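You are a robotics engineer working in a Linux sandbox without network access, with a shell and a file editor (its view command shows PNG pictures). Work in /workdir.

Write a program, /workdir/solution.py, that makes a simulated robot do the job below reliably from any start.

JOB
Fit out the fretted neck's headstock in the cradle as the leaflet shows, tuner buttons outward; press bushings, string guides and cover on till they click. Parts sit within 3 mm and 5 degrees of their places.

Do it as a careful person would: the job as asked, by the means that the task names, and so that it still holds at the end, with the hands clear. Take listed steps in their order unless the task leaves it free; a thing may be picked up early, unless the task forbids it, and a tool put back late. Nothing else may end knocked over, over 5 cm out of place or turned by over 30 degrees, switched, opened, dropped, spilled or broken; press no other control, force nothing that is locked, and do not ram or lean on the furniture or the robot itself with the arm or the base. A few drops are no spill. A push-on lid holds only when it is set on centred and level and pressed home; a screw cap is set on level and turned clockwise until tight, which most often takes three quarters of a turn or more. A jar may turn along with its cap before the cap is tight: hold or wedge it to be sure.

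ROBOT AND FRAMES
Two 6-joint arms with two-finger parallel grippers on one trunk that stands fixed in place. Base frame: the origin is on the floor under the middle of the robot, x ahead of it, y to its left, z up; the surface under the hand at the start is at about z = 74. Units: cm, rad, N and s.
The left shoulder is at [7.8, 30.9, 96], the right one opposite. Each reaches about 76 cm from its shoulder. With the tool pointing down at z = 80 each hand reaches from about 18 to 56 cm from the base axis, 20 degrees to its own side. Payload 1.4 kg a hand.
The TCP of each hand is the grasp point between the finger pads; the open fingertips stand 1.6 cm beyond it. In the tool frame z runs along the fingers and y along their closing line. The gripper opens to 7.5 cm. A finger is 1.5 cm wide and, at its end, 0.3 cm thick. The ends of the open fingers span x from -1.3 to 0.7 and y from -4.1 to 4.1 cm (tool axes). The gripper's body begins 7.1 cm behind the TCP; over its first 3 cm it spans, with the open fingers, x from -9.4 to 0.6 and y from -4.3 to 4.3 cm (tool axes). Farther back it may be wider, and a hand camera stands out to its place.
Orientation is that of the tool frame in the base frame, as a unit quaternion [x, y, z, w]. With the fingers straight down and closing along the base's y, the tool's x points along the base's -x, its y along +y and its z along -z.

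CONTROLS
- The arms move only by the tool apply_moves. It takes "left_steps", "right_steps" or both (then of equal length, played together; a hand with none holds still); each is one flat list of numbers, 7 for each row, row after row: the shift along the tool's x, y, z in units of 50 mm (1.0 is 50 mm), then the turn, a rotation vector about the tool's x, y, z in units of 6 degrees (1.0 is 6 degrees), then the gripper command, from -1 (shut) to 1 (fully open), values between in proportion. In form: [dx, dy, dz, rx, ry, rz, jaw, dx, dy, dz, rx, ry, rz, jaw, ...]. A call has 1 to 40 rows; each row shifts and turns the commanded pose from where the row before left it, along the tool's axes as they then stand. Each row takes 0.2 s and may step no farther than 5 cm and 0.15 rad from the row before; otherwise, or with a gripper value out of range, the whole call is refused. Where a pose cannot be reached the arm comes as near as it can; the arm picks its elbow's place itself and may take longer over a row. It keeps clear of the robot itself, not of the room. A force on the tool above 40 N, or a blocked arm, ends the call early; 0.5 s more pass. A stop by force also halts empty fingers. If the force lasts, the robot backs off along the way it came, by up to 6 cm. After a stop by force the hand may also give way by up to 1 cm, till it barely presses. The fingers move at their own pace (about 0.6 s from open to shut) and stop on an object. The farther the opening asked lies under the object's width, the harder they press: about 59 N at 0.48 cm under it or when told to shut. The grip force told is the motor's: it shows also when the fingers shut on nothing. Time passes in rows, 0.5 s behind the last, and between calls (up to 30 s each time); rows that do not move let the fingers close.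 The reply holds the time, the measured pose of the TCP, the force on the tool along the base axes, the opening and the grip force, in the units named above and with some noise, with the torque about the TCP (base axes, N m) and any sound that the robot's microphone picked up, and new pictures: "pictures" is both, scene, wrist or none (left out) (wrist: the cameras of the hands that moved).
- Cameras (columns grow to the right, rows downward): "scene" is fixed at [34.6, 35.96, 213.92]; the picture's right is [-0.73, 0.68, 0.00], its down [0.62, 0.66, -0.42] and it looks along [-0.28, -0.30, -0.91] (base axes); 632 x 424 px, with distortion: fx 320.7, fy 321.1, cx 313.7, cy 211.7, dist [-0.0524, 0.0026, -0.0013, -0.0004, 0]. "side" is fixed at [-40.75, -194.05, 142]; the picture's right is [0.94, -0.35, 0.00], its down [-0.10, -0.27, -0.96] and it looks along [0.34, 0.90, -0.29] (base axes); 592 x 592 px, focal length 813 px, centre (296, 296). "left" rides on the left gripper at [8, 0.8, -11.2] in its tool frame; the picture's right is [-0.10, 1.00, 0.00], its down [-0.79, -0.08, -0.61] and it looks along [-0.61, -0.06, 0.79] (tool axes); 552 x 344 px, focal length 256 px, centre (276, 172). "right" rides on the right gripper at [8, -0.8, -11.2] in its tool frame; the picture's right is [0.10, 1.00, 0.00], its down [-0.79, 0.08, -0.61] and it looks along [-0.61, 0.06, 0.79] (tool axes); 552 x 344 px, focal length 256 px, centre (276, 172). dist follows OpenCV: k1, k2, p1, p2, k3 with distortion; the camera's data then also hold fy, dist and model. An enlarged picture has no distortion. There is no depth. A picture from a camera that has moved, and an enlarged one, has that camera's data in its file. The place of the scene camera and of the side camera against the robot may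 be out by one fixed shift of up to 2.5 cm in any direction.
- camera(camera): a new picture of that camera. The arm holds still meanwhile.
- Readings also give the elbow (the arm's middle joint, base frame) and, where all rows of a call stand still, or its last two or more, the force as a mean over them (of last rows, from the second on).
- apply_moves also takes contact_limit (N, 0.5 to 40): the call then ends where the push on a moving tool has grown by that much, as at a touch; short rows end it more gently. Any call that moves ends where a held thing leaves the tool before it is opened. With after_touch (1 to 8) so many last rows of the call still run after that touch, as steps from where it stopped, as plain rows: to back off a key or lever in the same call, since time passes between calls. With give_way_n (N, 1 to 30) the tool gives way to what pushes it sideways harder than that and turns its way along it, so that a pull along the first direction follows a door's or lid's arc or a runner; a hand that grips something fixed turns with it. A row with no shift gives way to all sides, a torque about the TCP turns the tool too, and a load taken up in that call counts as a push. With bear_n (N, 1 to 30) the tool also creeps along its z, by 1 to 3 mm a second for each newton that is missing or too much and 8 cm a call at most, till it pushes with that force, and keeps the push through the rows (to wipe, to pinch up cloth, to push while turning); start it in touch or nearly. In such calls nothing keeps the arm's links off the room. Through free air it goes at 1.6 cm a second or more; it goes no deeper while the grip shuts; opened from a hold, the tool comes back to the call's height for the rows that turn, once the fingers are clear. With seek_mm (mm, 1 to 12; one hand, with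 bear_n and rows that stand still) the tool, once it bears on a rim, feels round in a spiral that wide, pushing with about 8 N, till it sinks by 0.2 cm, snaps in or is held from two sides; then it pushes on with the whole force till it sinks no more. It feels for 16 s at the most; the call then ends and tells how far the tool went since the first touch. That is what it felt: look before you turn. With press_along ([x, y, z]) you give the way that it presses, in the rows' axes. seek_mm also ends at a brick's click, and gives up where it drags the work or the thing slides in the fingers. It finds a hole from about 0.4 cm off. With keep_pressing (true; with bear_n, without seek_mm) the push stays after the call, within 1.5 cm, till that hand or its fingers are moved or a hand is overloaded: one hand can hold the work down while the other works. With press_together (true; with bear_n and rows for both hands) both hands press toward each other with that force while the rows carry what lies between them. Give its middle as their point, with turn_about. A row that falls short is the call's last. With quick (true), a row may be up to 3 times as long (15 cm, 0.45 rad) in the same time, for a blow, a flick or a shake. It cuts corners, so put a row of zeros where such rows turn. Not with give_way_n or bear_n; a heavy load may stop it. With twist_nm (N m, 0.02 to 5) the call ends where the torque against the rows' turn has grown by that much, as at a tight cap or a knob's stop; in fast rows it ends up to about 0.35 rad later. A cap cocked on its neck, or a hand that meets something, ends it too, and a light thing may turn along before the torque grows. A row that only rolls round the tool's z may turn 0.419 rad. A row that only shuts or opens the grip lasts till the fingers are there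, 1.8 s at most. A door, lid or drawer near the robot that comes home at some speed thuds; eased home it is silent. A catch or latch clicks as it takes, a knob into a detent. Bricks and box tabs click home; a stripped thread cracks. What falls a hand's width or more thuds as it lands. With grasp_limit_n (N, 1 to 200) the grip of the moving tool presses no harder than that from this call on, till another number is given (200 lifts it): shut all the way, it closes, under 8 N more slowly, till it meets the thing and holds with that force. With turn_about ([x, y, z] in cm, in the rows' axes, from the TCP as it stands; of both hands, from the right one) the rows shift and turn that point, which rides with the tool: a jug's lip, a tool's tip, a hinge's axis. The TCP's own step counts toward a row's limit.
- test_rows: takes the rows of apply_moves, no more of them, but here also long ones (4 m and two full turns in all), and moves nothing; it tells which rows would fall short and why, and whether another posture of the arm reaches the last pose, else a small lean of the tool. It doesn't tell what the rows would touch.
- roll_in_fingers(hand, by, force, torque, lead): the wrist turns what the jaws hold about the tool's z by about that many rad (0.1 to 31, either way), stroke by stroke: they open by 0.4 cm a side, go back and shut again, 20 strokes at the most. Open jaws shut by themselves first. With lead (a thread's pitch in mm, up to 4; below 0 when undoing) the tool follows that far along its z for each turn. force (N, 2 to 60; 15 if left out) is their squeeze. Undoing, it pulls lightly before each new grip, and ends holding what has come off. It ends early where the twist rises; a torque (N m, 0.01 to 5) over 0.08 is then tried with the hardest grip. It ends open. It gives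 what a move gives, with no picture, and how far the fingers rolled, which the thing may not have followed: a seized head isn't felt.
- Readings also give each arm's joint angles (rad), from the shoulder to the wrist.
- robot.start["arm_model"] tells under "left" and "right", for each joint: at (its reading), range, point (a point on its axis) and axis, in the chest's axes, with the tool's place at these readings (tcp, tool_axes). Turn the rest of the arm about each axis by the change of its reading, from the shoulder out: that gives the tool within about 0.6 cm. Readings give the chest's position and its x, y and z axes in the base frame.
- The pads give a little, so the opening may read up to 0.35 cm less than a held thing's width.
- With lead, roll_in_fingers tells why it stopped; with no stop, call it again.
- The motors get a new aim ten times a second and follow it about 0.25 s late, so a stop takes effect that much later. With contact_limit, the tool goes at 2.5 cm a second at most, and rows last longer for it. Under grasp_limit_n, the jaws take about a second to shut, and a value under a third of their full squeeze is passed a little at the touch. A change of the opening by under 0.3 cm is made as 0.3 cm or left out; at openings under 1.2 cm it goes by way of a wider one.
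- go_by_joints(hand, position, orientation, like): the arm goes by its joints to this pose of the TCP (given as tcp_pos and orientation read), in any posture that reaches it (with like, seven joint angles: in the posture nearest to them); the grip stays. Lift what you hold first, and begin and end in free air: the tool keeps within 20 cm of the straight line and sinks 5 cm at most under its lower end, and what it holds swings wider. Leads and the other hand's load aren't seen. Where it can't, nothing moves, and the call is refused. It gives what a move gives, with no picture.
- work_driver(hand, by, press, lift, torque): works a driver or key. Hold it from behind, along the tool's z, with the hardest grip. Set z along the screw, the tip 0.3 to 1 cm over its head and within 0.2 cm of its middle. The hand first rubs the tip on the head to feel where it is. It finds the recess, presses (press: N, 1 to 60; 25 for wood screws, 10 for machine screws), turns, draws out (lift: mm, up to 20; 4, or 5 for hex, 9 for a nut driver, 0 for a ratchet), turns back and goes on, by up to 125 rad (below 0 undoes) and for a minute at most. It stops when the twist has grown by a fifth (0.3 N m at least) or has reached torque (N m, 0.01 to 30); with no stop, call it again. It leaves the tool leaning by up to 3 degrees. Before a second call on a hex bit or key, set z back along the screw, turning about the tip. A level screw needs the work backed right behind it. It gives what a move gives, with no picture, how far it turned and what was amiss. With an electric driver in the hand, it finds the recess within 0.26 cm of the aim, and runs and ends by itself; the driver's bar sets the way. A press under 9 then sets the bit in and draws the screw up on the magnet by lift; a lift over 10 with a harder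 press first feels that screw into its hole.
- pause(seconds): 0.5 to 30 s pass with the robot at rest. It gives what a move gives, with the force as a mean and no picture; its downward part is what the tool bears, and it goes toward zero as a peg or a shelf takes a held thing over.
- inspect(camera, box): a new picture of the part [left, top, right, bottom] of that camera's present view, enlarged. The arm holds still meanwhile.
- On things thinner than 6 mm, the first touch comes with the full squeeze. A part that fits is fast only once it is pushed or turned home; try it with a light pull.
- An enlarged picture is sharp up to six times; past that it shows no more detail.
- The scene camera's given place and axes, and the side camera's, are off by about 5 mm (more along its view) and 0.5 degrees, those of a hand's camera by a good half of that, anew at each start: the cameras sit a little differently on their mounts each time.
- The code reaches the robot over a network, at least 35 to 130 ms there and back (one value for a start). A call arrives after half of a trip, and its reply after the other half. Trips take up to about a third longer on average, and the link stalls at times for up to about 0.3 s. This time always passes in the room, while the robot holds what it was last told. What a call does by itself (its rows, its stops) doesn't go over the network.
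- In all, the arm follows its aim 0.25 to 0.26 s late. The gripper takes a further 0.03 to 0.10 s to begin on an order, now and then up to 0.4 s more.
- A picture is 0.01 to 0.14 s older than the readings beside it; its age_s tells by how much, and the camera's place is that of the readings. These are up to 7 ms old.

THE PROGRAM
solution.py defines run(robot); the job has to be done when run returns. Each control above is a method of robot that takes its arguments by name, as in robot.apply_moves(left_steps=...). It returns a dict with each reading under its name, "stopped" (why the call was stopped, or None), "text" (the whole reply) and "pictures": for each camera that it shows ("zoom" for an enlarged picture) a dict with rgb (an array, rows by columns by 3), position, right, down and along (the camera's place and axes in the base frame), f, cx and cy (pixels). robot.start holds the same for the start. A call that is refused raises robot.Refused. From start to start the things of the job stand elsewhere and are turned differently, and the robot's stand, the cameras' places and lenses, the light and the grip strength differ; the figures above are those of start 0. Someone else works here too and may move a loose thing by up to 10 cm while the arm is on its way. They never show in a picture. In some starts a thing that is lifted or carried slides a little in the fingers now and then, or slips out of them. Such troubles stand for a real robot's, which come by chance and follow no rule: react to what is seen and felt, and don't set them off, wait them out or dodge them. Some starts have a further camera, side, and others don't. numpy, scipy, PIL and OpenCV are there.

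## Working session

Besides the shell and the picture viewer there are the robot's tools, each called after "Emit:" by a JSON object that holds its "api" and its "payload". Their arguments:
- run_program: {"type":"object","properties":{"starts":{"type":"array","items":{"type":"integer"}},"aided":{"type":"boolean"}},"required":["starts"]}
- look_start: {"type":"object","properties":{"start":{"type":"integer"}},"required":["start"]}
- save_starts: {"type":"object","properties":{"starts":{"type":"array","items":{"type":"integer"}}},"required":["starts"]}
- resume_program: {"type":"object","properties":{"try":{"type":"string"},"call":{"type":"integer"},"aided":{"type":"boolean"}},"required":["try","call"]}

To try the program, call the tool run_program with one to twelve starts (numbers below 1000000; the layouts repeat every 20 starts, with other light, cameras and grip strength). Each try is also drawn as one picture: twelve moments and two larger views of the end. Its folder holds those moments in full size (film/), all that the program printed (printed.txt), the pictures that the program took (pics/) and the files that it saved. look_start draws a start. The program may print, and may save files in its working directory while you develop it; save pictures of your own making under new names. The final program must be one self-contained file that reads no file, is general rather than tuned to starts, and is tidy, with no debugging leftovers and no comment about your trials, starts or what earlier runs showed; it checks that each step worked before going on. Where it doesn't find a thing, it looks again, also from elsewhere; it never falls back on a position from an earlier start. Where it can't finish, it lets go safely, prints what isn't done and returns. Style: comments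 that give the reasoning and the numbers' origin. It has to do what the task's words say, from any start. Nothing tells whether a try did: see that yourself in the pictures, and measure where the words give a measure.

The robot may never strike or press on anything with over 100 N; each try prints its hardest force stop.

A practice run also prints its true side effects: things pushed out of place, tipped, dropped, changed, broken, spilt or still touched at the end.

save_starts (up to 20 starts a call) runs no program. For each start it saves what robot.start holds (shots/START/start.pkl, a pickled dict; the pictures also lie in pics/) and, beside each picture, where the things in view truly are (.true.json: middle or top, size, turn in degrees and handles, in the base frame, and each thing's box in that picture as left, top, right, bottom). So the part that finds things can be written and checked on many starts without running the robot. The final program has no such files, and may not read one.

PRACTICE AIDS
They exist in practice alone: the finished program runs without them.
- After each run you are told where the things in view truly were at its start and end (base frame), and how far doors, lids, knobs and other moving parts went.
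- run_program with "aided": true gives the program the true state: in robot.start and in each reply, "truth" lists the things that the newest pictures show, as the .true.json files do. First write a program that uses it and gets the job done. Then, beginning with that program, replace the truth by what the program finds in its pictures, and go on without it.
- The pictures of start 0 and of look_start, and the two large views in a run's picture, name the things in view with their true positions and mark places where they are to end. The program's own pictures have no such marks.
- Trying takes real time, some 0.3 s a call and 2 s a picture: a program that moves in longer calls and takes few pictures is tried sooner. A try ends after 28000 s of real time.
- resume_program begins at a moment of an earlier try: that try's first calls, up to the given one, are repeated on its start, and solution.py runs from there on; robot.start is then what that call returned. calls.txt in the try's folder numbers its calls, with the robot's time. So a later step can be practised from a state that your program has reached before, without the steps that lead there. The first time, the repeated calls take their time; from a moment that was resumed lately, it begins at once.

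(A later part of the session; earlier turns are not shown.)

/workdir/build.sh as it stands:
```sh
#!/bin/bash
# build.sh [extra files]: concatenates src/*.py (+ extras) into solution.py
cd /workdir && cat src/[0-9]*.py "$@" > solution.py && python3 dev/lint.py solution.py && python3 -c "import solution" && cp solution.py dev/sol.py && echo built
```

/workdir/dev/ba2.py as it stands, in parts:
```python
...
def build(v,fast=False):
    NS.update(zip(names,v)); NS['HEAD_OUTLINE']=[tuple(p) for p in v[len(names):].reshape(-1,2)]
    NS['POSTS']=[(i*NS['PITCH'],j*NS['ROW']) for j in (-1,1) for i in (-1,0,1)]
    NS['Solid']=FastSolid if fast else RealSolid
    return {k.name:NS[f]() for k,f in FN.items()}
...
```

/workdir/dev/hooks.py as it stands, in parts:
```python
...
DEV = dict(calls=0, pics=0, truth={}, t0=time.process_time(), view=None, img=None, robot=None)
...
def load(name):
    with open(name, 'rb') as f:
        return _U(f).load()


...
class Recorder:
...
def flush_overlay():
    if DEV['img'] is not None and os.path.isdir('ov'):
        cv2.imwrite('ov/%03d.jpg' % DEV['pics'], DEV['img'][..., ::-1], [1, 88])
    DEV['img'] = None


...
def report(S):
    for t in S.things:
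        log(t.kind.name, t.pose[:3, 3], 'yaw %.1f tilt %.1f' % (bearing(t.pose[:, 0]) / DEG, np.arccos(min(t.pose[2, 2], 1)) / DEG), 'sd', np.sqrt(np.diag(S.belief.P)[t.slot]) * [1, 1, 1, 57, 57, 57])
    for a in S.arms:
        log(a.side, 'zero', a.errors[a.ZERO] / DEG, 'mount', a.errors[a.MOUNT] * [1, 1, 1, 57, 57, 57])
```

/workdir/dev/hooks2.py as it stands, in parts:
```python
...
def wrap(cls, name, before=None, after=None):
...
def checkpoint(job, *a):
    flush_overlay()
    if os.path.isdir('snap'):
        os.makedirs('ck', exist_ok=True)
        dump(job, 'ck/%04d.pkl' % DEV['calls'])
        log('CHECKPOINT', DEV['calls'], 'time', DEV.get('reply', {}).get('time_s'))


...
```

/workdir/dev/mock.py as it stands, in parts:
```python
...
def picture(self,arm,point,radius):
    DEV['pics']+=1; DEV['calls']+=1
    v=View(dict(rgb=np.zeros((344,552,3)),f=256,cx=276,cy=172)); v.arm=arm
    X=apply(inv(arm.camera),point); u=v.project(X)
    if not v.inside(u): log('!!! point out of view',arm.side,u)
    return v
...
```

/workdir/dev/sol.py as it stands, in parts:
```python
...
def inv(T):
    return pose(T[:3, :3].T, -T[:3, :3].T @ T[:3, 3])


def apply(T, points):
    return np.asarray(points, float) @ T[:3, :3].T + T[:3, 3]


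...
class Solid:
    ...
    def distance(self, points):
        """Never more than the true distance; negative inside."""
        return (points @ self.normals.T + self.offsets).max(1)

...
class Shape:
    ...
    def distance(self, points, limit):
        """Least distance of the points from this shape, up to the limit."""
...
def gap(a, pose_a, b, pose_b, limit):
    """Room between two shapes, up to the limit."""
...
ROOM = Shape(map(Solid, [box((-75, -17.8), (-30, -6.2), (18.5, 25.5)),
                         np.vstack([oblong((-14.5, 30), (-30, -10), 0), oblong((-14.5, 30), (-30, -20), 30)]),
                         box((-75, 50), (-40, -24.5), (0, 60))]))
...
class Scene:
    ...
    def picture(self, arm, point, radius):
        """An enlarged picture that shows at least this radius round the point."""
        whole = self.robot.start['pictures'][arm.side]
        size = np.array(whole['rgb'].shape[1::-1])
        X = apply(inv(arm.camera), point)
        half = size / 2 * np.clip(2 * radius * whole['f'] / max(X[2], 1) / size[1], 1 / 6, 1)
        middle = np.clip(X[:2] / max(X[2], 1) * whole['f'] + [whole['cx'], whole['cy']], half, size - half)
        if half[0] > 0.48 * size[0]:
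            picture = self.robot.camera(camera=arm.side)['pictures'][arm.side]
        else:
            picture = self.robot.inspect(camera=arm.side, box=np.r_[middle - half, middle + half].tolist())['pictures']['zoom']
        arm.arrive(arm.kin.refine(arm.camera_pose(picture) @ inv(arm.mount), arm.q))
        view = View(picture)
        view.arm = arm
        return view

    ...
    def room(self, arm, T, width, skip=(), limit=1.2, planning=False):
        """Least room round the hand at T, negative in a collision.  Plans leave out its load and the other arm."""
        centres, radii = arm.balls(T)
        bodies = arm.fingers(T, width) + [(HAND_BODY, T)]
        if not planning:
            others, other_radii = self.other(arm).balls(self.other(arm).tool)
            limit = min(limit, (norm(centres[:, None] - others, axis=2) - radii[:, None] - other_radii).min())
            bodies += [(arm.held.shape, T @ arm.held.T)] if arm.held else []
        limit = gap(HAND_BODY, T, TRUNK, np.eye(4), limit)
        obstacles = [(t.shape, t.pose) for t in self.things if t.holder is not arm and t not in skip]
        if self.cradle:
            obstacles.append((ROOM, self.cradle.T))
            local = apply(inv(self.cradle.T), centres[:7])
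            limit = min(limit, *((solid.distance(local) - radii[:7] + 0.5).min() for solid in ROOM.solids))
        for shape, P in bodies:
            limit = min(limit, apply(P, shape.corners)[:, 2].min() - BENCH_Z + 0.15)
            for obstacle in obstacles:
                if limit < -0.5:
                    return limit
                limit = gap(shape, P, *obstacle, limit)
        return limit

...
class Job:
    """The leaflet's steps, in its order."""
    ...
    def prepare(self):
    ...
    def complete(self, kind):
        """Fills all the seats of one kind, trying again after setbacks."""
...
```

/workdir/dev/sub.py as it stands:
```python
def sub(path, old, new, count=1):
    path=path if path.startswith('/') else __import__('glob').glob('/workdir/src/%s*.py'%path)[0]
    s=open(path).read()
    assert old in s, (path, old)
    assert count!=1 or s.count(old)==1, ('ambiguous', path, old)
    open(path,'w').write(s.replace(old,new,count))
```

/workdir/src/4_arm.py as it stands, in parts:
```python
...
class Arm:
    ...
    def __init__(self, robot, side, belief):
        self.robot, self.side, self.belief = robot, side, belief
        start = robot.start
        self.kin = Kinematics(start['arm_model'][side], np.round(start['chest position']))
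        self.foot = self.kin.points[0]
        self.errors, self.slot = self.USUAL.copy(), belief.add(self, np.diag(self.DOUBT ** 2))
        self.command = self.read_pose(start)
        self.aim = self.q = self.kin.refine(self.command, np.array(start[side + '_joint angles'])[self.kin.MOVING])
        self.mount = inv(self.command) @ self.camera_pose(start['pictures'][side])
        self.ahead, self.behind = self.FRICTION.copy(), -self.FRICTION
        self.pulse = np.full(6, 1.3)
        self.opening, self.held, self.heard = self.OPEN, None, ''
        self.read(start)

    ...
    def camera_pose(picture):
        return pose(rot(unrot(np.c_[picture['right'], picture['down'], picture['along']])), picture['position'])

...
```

```bash
cd /workdir/dev && python3 - <<'E'
from sub import sub
sub('5', """        obstacles = [(t.shape, t.pose) for t in self.things if t.holder is not arm and t not in skip]
        if self.cradle:
            obstacles.append((ROOM, self.cradle.T))
            local = apply(inv(self.cradle.T), centres[:7])
            limit = min(limit, *((solid.distance(local) - radii[:7] + 0.5).min() for solid in ROOM.solids))
""", """        obstacles = [(t.shape, t.pose) for t in self.things if t.holder is not arm and t not in skip]
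        if self.cradle:
            spare = 0.0 if planning else 0.7          # the room's own allowance serves on the way
            local = apply(inv(self.cradle.T), centres[:7])
            limit = min(limit, *((solid.distance(local) - radii[:7] + 0.5 + spare).min() for solid in ROOM.solids))
            limit = min(gap(shape, P, ROOM, self.cradle.T, limit - spare) + spare for shape, P in bodies)
""")
E
cd /workdir && ./build.sh dev/hooks.py dev/hooks2.py && timeout 550 python3 dev/mock.py 3 > v/mock3.txt 2>&1; sed -n '/PLAN neck/,$p' v/mock3.txt | cut -c1-170 | grep -v confirm | head -90; tail -20 v/mock3.txt | cut -c1-200
```

```text
built
[c248 p89 cpu6] PLAN neck [ 37.  -36.5  75.4] right cost 1.9 hold 0 yaw 90 pitch -30 open 5.8 seat [0. 0. 3.]
[c249 p89 cpu6]   grip right 5.75 -> 5.75
[c258 p91 cpu7]     move right [ 37.   -36.43  78.4 ] lean30 miss [-0.  0.  0.] in 1
[c261 p93 cpu7]     move right [ 37.   -36.43  76.19] lean30 miss [-0.  0. -0.] in 1
[c264 p95 cpu7]   grip right 0.00 -> 4.55
[c265 p95 cpu7]     move right [ 37.   -36.43  77.69] lean30 miss [-0.12 -0.   -0.09] in 1
[c266 p96 cpu7]   held [-0.15  0.    0.48] tilt 0.3
[c266 p96 cpu7] INSERT neck [0. 0. 3.]
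[c274 p96 cpu7]   watch from [30.2  9.1 99.6] worker eye [ 53.6 -30.6  96.7] [ 52.75 -29.36  83.1 ] lean30
[c276 p98 cpu7]   observe 2 xy [-0.037  0.038] h 3.944 tilt 0.2 turn 0.0 sd [0.975 1.473 1.465 3.329 2.707 2.422] 
[c277 p98 cpu7]     move right [ 52.8  -29.39  82.28] lean30 miss [-0.05  0.03 -0.13] in 1
[c279 p100 cpu7]   observe 2 xy [-0.035  0.038] h 2.996 tilt 0.2 turn 0.0 sd [0.975 1.482 1.465 3.329 2.709 2.422] 
[c282 p100 cpu7]     creep [ 0.   0.   0.  -6.   3.2 -0.2] got [ 0.   0.   0.  -5.4  2.2  0. ] tcp [0.113 0.003 0.002] in 3
[c284 p102 cpu7]   observe 2 xy [0.082 0.039] h 2.981 tilt 0.2 turn 0.0 sd [0.977 1.486 1.466 3.329 2.71  2.422] 
[c286 p102 cpu7]     push 2.0 0 [ 0.  11.6  0.  -0.   0.  -0. ] got [ 0.  11.7  0.   0.   0.   0. ] tcp [-0.158 -0.043 -0.505] in 2
[c288 p104 cpu7]   observe 2 xy [-0.101 -0.01 ] h 2.395 tilt 0.5 turn 0.0 sd [0.976 1.486 1.475 3.331 2.729 2.424] 
[c290 p104 cpu7]     push 4.0 0.0 [  0.   10.8  16.2 -34.9   1.3  -0.1] got [  0.   10.8  16.1 -34.8   0.    0. ] tcp [ 0.084  0.023 -0.936] in 2
[c292 p106 cpu7]   observe 2 xy [-0.     0.017] h 1.513 tilt 0.1 turn 0.0 sd [0.98  1.501 1.481 3.333 2.748 2.427] 
[c294 p106 cpu7]     push 4.0 0.0 [  0.   14.9   7.2 -22.2   1.3  -0.1] got [  0.   14.9   7.2 -22.1   0.    0. ] tcp [ 0.001  0.    -0.882] in 2
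[c296 p108 cpu7]   observe 2 xy [0.    0.017] h 0.632 tilt 0.1 turn 0.0 sd [0.982 1.51  1.488 3.335 2.766 2.429] 
[c298 p108 cpu7]     push 4.0 0.0 [  0.   12.7   4.6 -17.4   1.3  -0.1] got [  0.   12.7   4.6 -17.3   0.    0. ] tcp [ 0.     0.    -0.713] in 2
[c300 p110 cpu7]   observe 2 xy [0.    0.017] h -0.081 tilt 0.1 turn 0.0 sd [0.985 1.519 1.496 3.337 2.785 2.432] 
[c300 p110 cpu7]   let go
[c301 p110 cpu7]   grip right 5.45 -> 5.45
[c302 p110 cpu7]     move right [ 52.95 -29.73  82.43] lean32 miss [ 0.03 -0.02  0.03] in 1
[c304 p112 cpu7]   observe 2 xy [0.    0.017] h -0.081 tilt 0.1 turn 0.0 sd [0.1   0.1   0.15  0.124 0.124 0.124] 
[c304 p112 cpu7] CHECK neck done
[c304 p112 cpu8] PLAN bushing [34.1  0.7 74.8] right cost 0.4 hold 0 yaw 45 pitch 15 open 2.5 seat [-3.8  2.4  0.6]
[c305 p112 cpu8]   grip right 2.50 -> 2.50
[c312 p113 cpu8]     move right [34.02  0.62 77.34] lean15 miss [-0.01  0.01  0.  ] in 1
[c314 p114 cpu8]     move right [34.02  0.62 76.23] lean15 miss [-0.01  0.01  0.  ] in 1
[c316 p115 cpu9]   grip right 0.00 -> 1.30
[c317 p115 cpu9]     move right [34.01  0.63 77.73] lean15 miss [0.02 0.02 0.01] in 1
[c318 p116 cpu9]   held [ 0.24 -0.    1.31] tilt 0.1
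[c318 p116 cpu9] INSERT bushing [-3.8  2.4  0.6]
[c322 p116 cpu9]   watch from [31.9  9.2 85.7] worker eye [ 41.6 -12.9  91.9] [50.33 -7.02 83.19] lean15
[c324 p118 cpu9]   observe 2 xy [0.023 0.02 ] h 3.400 tilt 0.1 turn 0.0 sd [1.404 1.127 1.256 3.063 5.898 2.688] 
[c325 p118 cpu9]     move right [50.31 -7.04 82.23] lean15 miss [-0.    0.01  0.  ] in 1
[c327 p120 cpu9]   observe 2 xy [-0.002  0.007] h 2.441 tilt 0.0 turn 0.0 sd [1.416 1.126 1.255 3.066 5.911 2.688] 
[c332 p120 cpu9]     creep [ 0.   0.   0.  -4.8  0.3 -0.1] got [ 0.   0.   0.  -4.4  0.   0. ] tcp [0.097 0.049 0.009] in 5
[c334 p122 cpu9]   observe 2 xy [0.104 0.06 ] h 2.450 tilt 0.3 turn 0.0 sd [1.418 1.127 1.256 3.069 5.925 2.688] 
[c336 p122 cpu9]     push 2.0 0 [ 0.  13.9  0.  -0.   0.  -0. ] got [ 0.  13.9  0.   0.   0.   0. ] tcp [-0.175 -0.09  -0.666] in 2
[c338 p124 cpu9]   observe 2 xy [-0.098 -0.044] h 1.783 tilt 0.5 turn 0.0 sd [1.419 1.125 1.257 3.142 6.262 2.688] 
[c340 p124 cpu9]     push 4.0 0.0 [ -0.    3.8  30.4 -43.5   0.3   0.1] got [  0.    3.8  30.4 -43.6   0.    0. ] tcp [ 0.077  0.04  -0.9  ] in 2
[c342 p126 cpu9]   observe 2 xy [-0.002  0.006] h 0.884 tilt 0.0 turn 0.0 sd [1.439 1.125 1.255 3.214 6.583 2.688] 
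[c342 p126 cpu9]   let go
[c343 p126 cpu9]   grip right 2.20 -> 2.20
[c344 p126 cpu9]     move right [50.31 -7.03 82.89] lean15 miss [0.01 0.01 0.  ] in 1
[c346 p128 cpu9]   observe 2 xy [-0.002  0.006] h 0.884 tilt 0.0 turn 0.0 sd [0.1  0.1  0.15 1.99 1.99 0.  ] 
[c346 p128 cpu9] CHECK bushing not yet
[c346 p128 cpu9] PRESS bushing
[c347 p128 cpu9]   grip right 0.83 -> 0.83
[c349 p128 cpu9]   watch from [31.9  9.2 85.7] worker eye [ 41.1 -13.2  90.4] [50.4  -6.91 82.59] lean20
[c351 p130 cpu9]   observe 2 xy [-0.002  0.006] h 0.884 tilt 0.0 turn 0.0 sd [0.1  0.1  0.15 1.99 1.99 0.  ] 
[c352 p130 cpu9]     move right [50.43 -6.96 81.74] lean20 miss [-0.03  0.06  0.  ] in 1
[c354 p132 cpu9]   observe 1 xy [-0.002  0.006] h 0.884 tilt 0.0 turn 0.0 sd [0.1  0.1  0.15 1.99 1.99 0.  ] 
[c357 p132 cpu9]     creep [ 0.   0.   0.  -4.7  3.2 -0.9] got [ 0.   0.   0.  -3.9  4.   0. ] tcp [ 0.117 -0.038  0.015] in 3
[c359 p134 cpu9]   observe 1 xy [-0.002  0.006] h 0.884 tilt 0.0 turn 0.0 sd [0.1  0.1  0.15 1.99 1.99 0.  ] 
[c361 p134 cpu9]     push 1.0 0 [ 0.  12.1  0.  -0.  -0.   0. ] got [ 0.  12.1  0.   0.   0.   0. ] tcp [-0.147 -0.08  -0.579] in 2
[c363 p134 cpu9]     push 2.0 0 [-0.   1.2  1.4 -2.6  0.  -0. ] got [ 0.   1.2  1.4 -2.6  0.   0. ] tcp [ 0.     0.    -0.086] in 2
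[c364 p134 cpu9]     bear 8 got [0. 0. 0. 0. 0. 0.] tcp [0.066 0.034 0.112] in 1 F [-0.5  0.1 -0.1] CLICK
[c366 p134 cpu9]     move right [49.46 -7.49 82.39] lean17 miss [0.01 0.01 0.  ] in 1
[c366 p134 cpu9]   pressed right True
[c368 p136 cpu9]   observe 2 xy [-0.002  0.007] h 0.000 tilt 0.0 turn 0.0 sd [0.058 0.058 0.08  1.99  1.99  0.   ] 
[c368 p136 cpu9] CHECK bushing done
[c368 p136 cpu10] PLAN bushing [43.5 -5.9 74.8] right cost 0.5 hold 0 yaw 30 pitch 20 open 2.5 seat [0.  2.4 0.6]
[c369 p136 cpu10]   grip right 2.50 -> 2.50
[c373 p137 cpu10]     move right [43.34 -5.99 77.35] lean20 miss [ 0.02 -0.03  0.  ] in 1
[c375 p138 cpu10]     move right [43.34 -5.99 76.24] lean20 miss [ 0.02 -0.03  0.  ] in 1
[c377 p139 cpu10]   grip right 0.00 -> 1.30
[c378 p139 cpu10]     move right [43.36 -6.02 77.74] lean20 miss [0.01 0.01 0.  ] in 1
[c379 p140 cpu10]   held [ 0.28 -0.    1.32] tilt 0.1
[c379 p140 cpu10] INSERT bushing [0.  2.4 0.6]
[c385 p140 cpu10]   watch from [31.1 12.  85.7] worker eye [40.9 -9.6 91. ] [50.24 -3.28 83.2 ] lean20
[c387 p142 cpu10]   observe 2 xy [-0.002  0.003] h 3.390 tilt 0.0 turn 0.0 sd [1.399 1.143 1.324 3.062 5.9   2.688] 
[c388 p142 cpu10]     move right [50.24 -3.28 82.25] lean20 miss [-0.  0.  0.] in 1
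[c390 p144 cpu10]   observe 2 xy [-0.002  0.003] h 2.440 tilt 0.0 turn 0.0 sd [1.412 1.142 1.322 3.065 5.913 2.688] 
[c393 p144 cpu10]     creep [ 0.   0.   0.  -4.9  0.2 -0. ] got [ 0.   0.   0.  -5.3  0.   0. ] tcp [0.111 0.066 0.022] in 3
[c395 p146 cpu10]   observe 2 xy [0.12  0.076] h 2.463 tilt 0.3 turn 0.0 sd [1.415 1.144 1.323 3.067 5.927 2.688] 
[c397 p146 cpu10]     push 2.0 0 [ 0.  13.7  0.  -0.   0.  -0. ] got [ 0.  13.7  0.   0.   0.   0. ] tcp [-0.168 -0.101 -0.683] in 2
[c399 p148 cpu10]   observe 2 xy [-0.075 -0.042] h 1.778 tilt 0.5 turn 0.0 sd [1.415 1.141 1.325 3.141 6.264 2.688] 
[c401 p148 cpu10]     push 4.0 0.0 [ -0.    5.1  28.8 -42.4   0.2   0. ] got [  0.    5.1  28.8 -42.4   0.    0. ] tcp [ 0.057  0.034 -0.901] in 2
[c403 p150 cpu10]   observe 2 xy [-0.002  0.003] h 0.878 tilt 0.0 turn 0.0 sd [1.435 1.142 1.322 3.213 6.585 2.688] 
[c403 p150 cpu10]   let go
[c404 p150 cpu10]   grip right 2.20 -> 2.20
[c405 p150 cpu10]     move right [50.24 -3.28 82.89] lean20 miss [0. 0. 0.] in 1
[c407 p152 cpu10]   observe 2 xy [-0.002  0.003] h 0.878 tilt 0.0 turn 0.0 sd [0.1  0.1  0.15 1.99 1.99 0.  ] 
[c407 p152 cpu10] CHECK bushing not yet
[c407 p152 cpu10] PRESS bushing
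[c408 p152 cpu10]   grip right 0.83 -> 0.83
[c953 p351 cpu22]   grip right 0.00 -> 0.40
[c954 p351 cpu22]     move right [33.18  6.66 77.81] lean15 miss [-0. -0. -0.] in 1
[c955 p352 cpu22]   held [ 0.24 -0.    1.44] tilt 0.0
[c955 p352 cpu22] INSERT nut [-9.3  0.   1.9]
[c961 p352 cpu22]   watch from [47.  10.3 89.6] worker eye [ 42.2 -13.3  91.7] [ 52.66 -12.49  82.96] lean15
[c963 p354 cpu22]   observe 2 xy [ 0. -0.] h 1.840 tilt 0.0 turn 0.0 sd [1.17  1.381 1.256 5.861 3.141 3.157] 
[c964 p354 cpu22]     move right [ 52.66 -12.49  82.01] lean15 miss [ 0. -0.  0.] in 1
[c966 p356 cpu22]   observe 2 xy [ 0. -0.] h 0.891 tilt 0.0 turn 0.0 sd [1.171 1.392 1.255 5.875 3.144 3.159] 
[c969 p356 cpu22]     creep [ 0.   0.   0.  -5.   0.   0.1] got [ 0.   0.   0.  -5.3  0.   0. ] tcp [0.124 0.047 0.01 ] in 3
[c971 p358 cpu22]   observe 2 xy [0.136 0.051] h 0.902 tilt 0.3 turn 0.0 sd [1.173 1.395 1.256 5.888 3.147 3.162] 
[c973 p358 cpu22]     push 2.0 0 [ 0.  13.9  0.  -0.   0.   0. ] got [ 0.  13.9  0.   0.   0.   0. ] tcp [-0.189 -0.071 -0.665] in 2
[c975 p360 cpu22]   observe 2 xy [-0.083 -0.031] h 0.235 tilt 0.5 turn 0.0 sd [1.171 1.396 1.258 6.228 3.219 3.234] 
[c977 p360 cpu22]     push 4.0 0.0 [  0.   -2.8  19.6 -25.3  -0.   -0. ] got [  0.   -2.8  19.5 -25.3   0.    0. ] tcp [ 0.064  0.024 -0.337] in 2
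[c979 p362 cpu22]   observe 2 xy [-0. -0.] h -0.100 tilt 0.0 turn 0.0 sd [1.173 1.406 1.256 6.55  3.289 3.304] 
[c979 p362 cpu22]   let go
[c980 p362 cpu22]   grip right 1.30 -> 1.30
[c981 p362 cpu22]     move right [ 52.66 -12.49  83.03] lean15 miss [-0. -0. -0.] in 1
[c983 p364 cpu22]   observe 2 xy [-0. -0.] h -0.100 tilt 0.0 turn 0.0 sd [0.1   0.1   0.15  1.776 1.776 1.776] 
[c983 p364 cpu22] CHECK nut done
[c983 p364 cpu22] END 3 robot time 1142
```

```bash
cd /workdir/dev && python3 - <<'E'
from sub import sub
sub('4', """        self.mount = inv(self.command) @ self.camera_pose(start['pictures'][side])
""", """        picture = start['pictures'][side]
        self.mount = inv(self.command) @ self.camera_pose(picture)
        self.optics = np.array(picture['rgb'].shape[1::-1]), picture['f'], np.array([picture['cx'], picture['cy']])
""")
sub('5', """        whole = self.robot.start['pictures'][arm.side]
        size = np.array(whole['rgb'].shape[1::-1])
        X = apply(inv(arm.camera), point)
        half = size / 2 * np.clip(2 * radius * whole['f'] / max(X[2], 1) / size[1], 1 / 6, 1)
        middle = np.clip(X[:2] / max(X[2], 1) * whole['f'] + [whole['cx'], whole['cy']], half, size - half)
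""", """        size, f, centre = arm.optics
        X = apply(inv(arm.camera), point)
        half = size / 2 * np.clip(2 * radius * f / max(X[2], 1) / size[1], 1 / 6, 1)
        middle = np.clip(X[:2] / max(X[2], 1) * f + centre, half, size - half)
""")
E
cat > /workdir/dev/t_job.py <<'E'


def run(robot):
    import traceback
    robot = Recorder(robot)
    try:
        if RESUME:
            job = load(RESUME)
            DEV['calls'] = int(RESUME[-8:-4])
        else:
            job = Job(robot)
            job.prepare()
            report(job.scene)
        for kind in job.ORDER[:STEPS]:
            job.complete(kind)
        checkpoint(job)
    except Setback as e:
        print('setback', e)
    except StopIteration:
        print('stopped by limit')
    except Exception:
        print(traceback.format_exc()[-1500:])
    flush_overlay()
    print(DEV['calls'], DEV['pics'])


def _limit(*a, **k):
    DEV['setbacks'] = DEV.get('setbacks', 0) + 1
    if DEV['setbacks'] > MAXSET:
        raise StopIteration


wrap(Job, 'recover', before=_limit)
E
cat > /workdir/mk.sh <<'E'
#!/bin/bash
# mk.sh STEPS MAXSETBACKS [checkpoint]: development build
cd /workdir; R=None; [ -n "$3" ] && R="'/workdir/$3'"
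echo -e "\nSTEPS, MAXSET, RESUME = $1, $2, $R" > dev/cfg.py
./build.sh dev/cfg.py dev/hooks.py dev/hooks2.py dev/t_job.py
E
chmod +x /workdir/mk.sh; cd /workdir; ./mk.sh 2 2
```

```text
built
```

Emit:
{"api": "run_program", "payload": {"starts": [3,5], "aided": true}}

```text
start 3: the program ran to its end; ended at 674 s after 536 calls; force stops 0; side effects: none; picture: runs/017_start3/film.png
truly, at the start (base frame, cm): fretted neck middle [37.0, -34.5, 75.3], turned -90.0 degrees; machine head middle [38.5, 17.7, 75.9], turned 66.0 degrees; machine head middle [42.4, 25.8, 75.9], turned -34.0 degrees; machine head middle [40.6, 0.2, 75.9], turned 92.0 degrees; machine head middle [38.9, 11.4, 75.9], turned 117.0 degrees; machine head middle [28.7, 3.7, 75.9], turned 173.0 degrees; machine head middle [34.8, 6.7, 75.9], turned 86.0 degrees; slotted bone nut middle [55.0, 14.4, 76.0], turned 6.0 degrees; tuner bushing middle [58.5, 23.5, 74.6], turned -115.0 degrees; tuner bushing middle [29.6, 26.5, 74.6], turned 173.0 degrees; tuner bushing middle [34.1, 0.7, 74.6], turned 164.0 degrees; tuner bushing middle [43.5, -5.9, 74.6], turned 27.0 degrees; tuner bushing middle [31.0, 23.1, 74.6], turned 84.0 degrees; tuner bushing middle [50.6, 11.7, 76.0], turned -117.0 degrees; string guide middle [50.8, 24.9, 74.6], turned 147.0 degrees; string guide middle [42.9, 5.1, 74.6], turned 65.0 degrees
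truly, at the end (base frame, cm): fretted neck middle [37.0, -34.5, 75.3], turned -90.0 degrees; machine head middle [33.8, 10.3, 75.9], turned -37.0 degrees; machine head middle [56.5, 0.6, 77.9], turned -90.0 degrees; machine head middle [49.2, -6.9, 77.9], turned 90.0 degrees; machine head middle [49.3, 0.6, 77.9], turned 90.0 degrees; machine head middle [28.7, 3.7, 75.9], turned 173.0 degrees; machine head middle [49.2, -3.2, 77.9], turned 90.0 degrees; slotted bone nut middle [55.0, 14.4, 76.0], turned 6.0 degrees; tuner bushing middle [58.5, 23.5, 74.6], turned -115.0 degrees; tuner bushing middle [29.6, 26.5, 74.6], turned 173.0 degrees; tuner bushing middle [34.1, 0.7, 74.6], turned 164.0 degrees; tuner bushing middle [43.5, -5.9, 74.6], turned 27.0 degrees; tuner bushing middle [31.0, 23.1, 74.6], turned 84.0 degrees; tuner bushing middle [50.6, 11.7, 76.0], turned -117.0 degrees; string guide middle [50.8, 24.9, 74.6], turned 147.0 degrees; string guide middle [42.9, 5.1, 74.6], turned 65.0 degrees
Trying again: the machine head is not in its seat
Trying again: the machine head is not where it was
Trying again: the machine head is not where it was
stopped by limit
536 174

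start 5: the program ran to its end; ended at 445 s after 341 calls; force stops 0; side effects: hs tuner5 is still touched; picture: runs/017_start5/film.png
truly, at the start (base frame, cm): fretted neck middle [25.8, -31.1, 75.3], turned -89.0 degrees; machine head middle [29.2, 25.6, 75.9], turned 142.0 degrees; machine head middle [20.7, 22.3, 75.9], turned 112.0 degrees; machine head middle [22.0, 30.7, 75.9], turned -176.0 degrees; machine head middle [23.8, 13.4, 75.9], turned -47.0 degrees; machine head middle [36.6, 29.4, 75.9], turned 90.0 degrees; machine head middle [48.1, 32.2, 75.9], turned -149.0 degrees; slotted bone nut middle [47.0, 25.2, 76.0], turned 86.0 degrees; tuner bushing middle [33.4, -5.0, 74.6], turned -178.0 degrees; tuner bushing middle [29.4, 7.6, 74.6], turned -77.0 degrees; tuner bushing middle [43.3, 33.5, 74.6], turned 149.0 degrees; tuner bushing middle [34.6, 20.9, 74.6], turned 32.0 degrees; tuner bushing middle [33.0, 8.8, 74.6], turned -154.0 degrees; tuner bushing middle [25.0, 6.9, 74.6], turned 77.0 degrees; string guide middle [45.0, 14.3, 74.6], turned 160.0 degrees; string guide middle [29.3, 16.7, 74.6], turned 36.0 degrees
truly, at the end (base frame, cm): fretted neck middle [25.8, -31.1, 75.3], turned -89.0 degrees; machine head middle [39.1, 5.6, 77.9], turned 91.0 degrees; machine head middle [20.7, 22.3, 75.9], turned 112.0 degrees; machine head middle [22.0, 30.7, 75.9], turned -176.0 degrees; machine head middle [46.4, -2.1, 77.9], turned -92.0 degrees; machine head middle [39.1, 1.8, 77.9], turned 90.0 degrees; machine head middle [23.3, 12.6, 77.5], turned -179.0 degrees; slotted bone nut middle [47.0, 25.2, 76.0], turned 86.0 degrees; tuner bushing middle [33.4, -5.0, 74.6], turned -178.0 degrees; tuner bushing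 middle [29.4, 7.6, 74.6], turned -77.0 degrees; tuner bushing middle [43.3, 33.5, 74.6], turned 149.0 degrees; tuner bushing middle [34.6, 20.9, 74.6], turned 32.0 degrees; tuner bushing middle [33.0, 8.8, 74.6], turned -154.0 degrees; tuner bushing middle [25.0, 6.9, 74.6], turned 77.0 degrees; string guide middle [45.0, 14.3, 74.6], turned 160.0 degrees; string guide middle [29.3, 16.7, 74.6], turned 36.0 degrees
Trying again: no clear way for the right arm
Trying again: no clear way for the right arm
Trying again: no clear way for the right arm
stopped by limit
341 123
```

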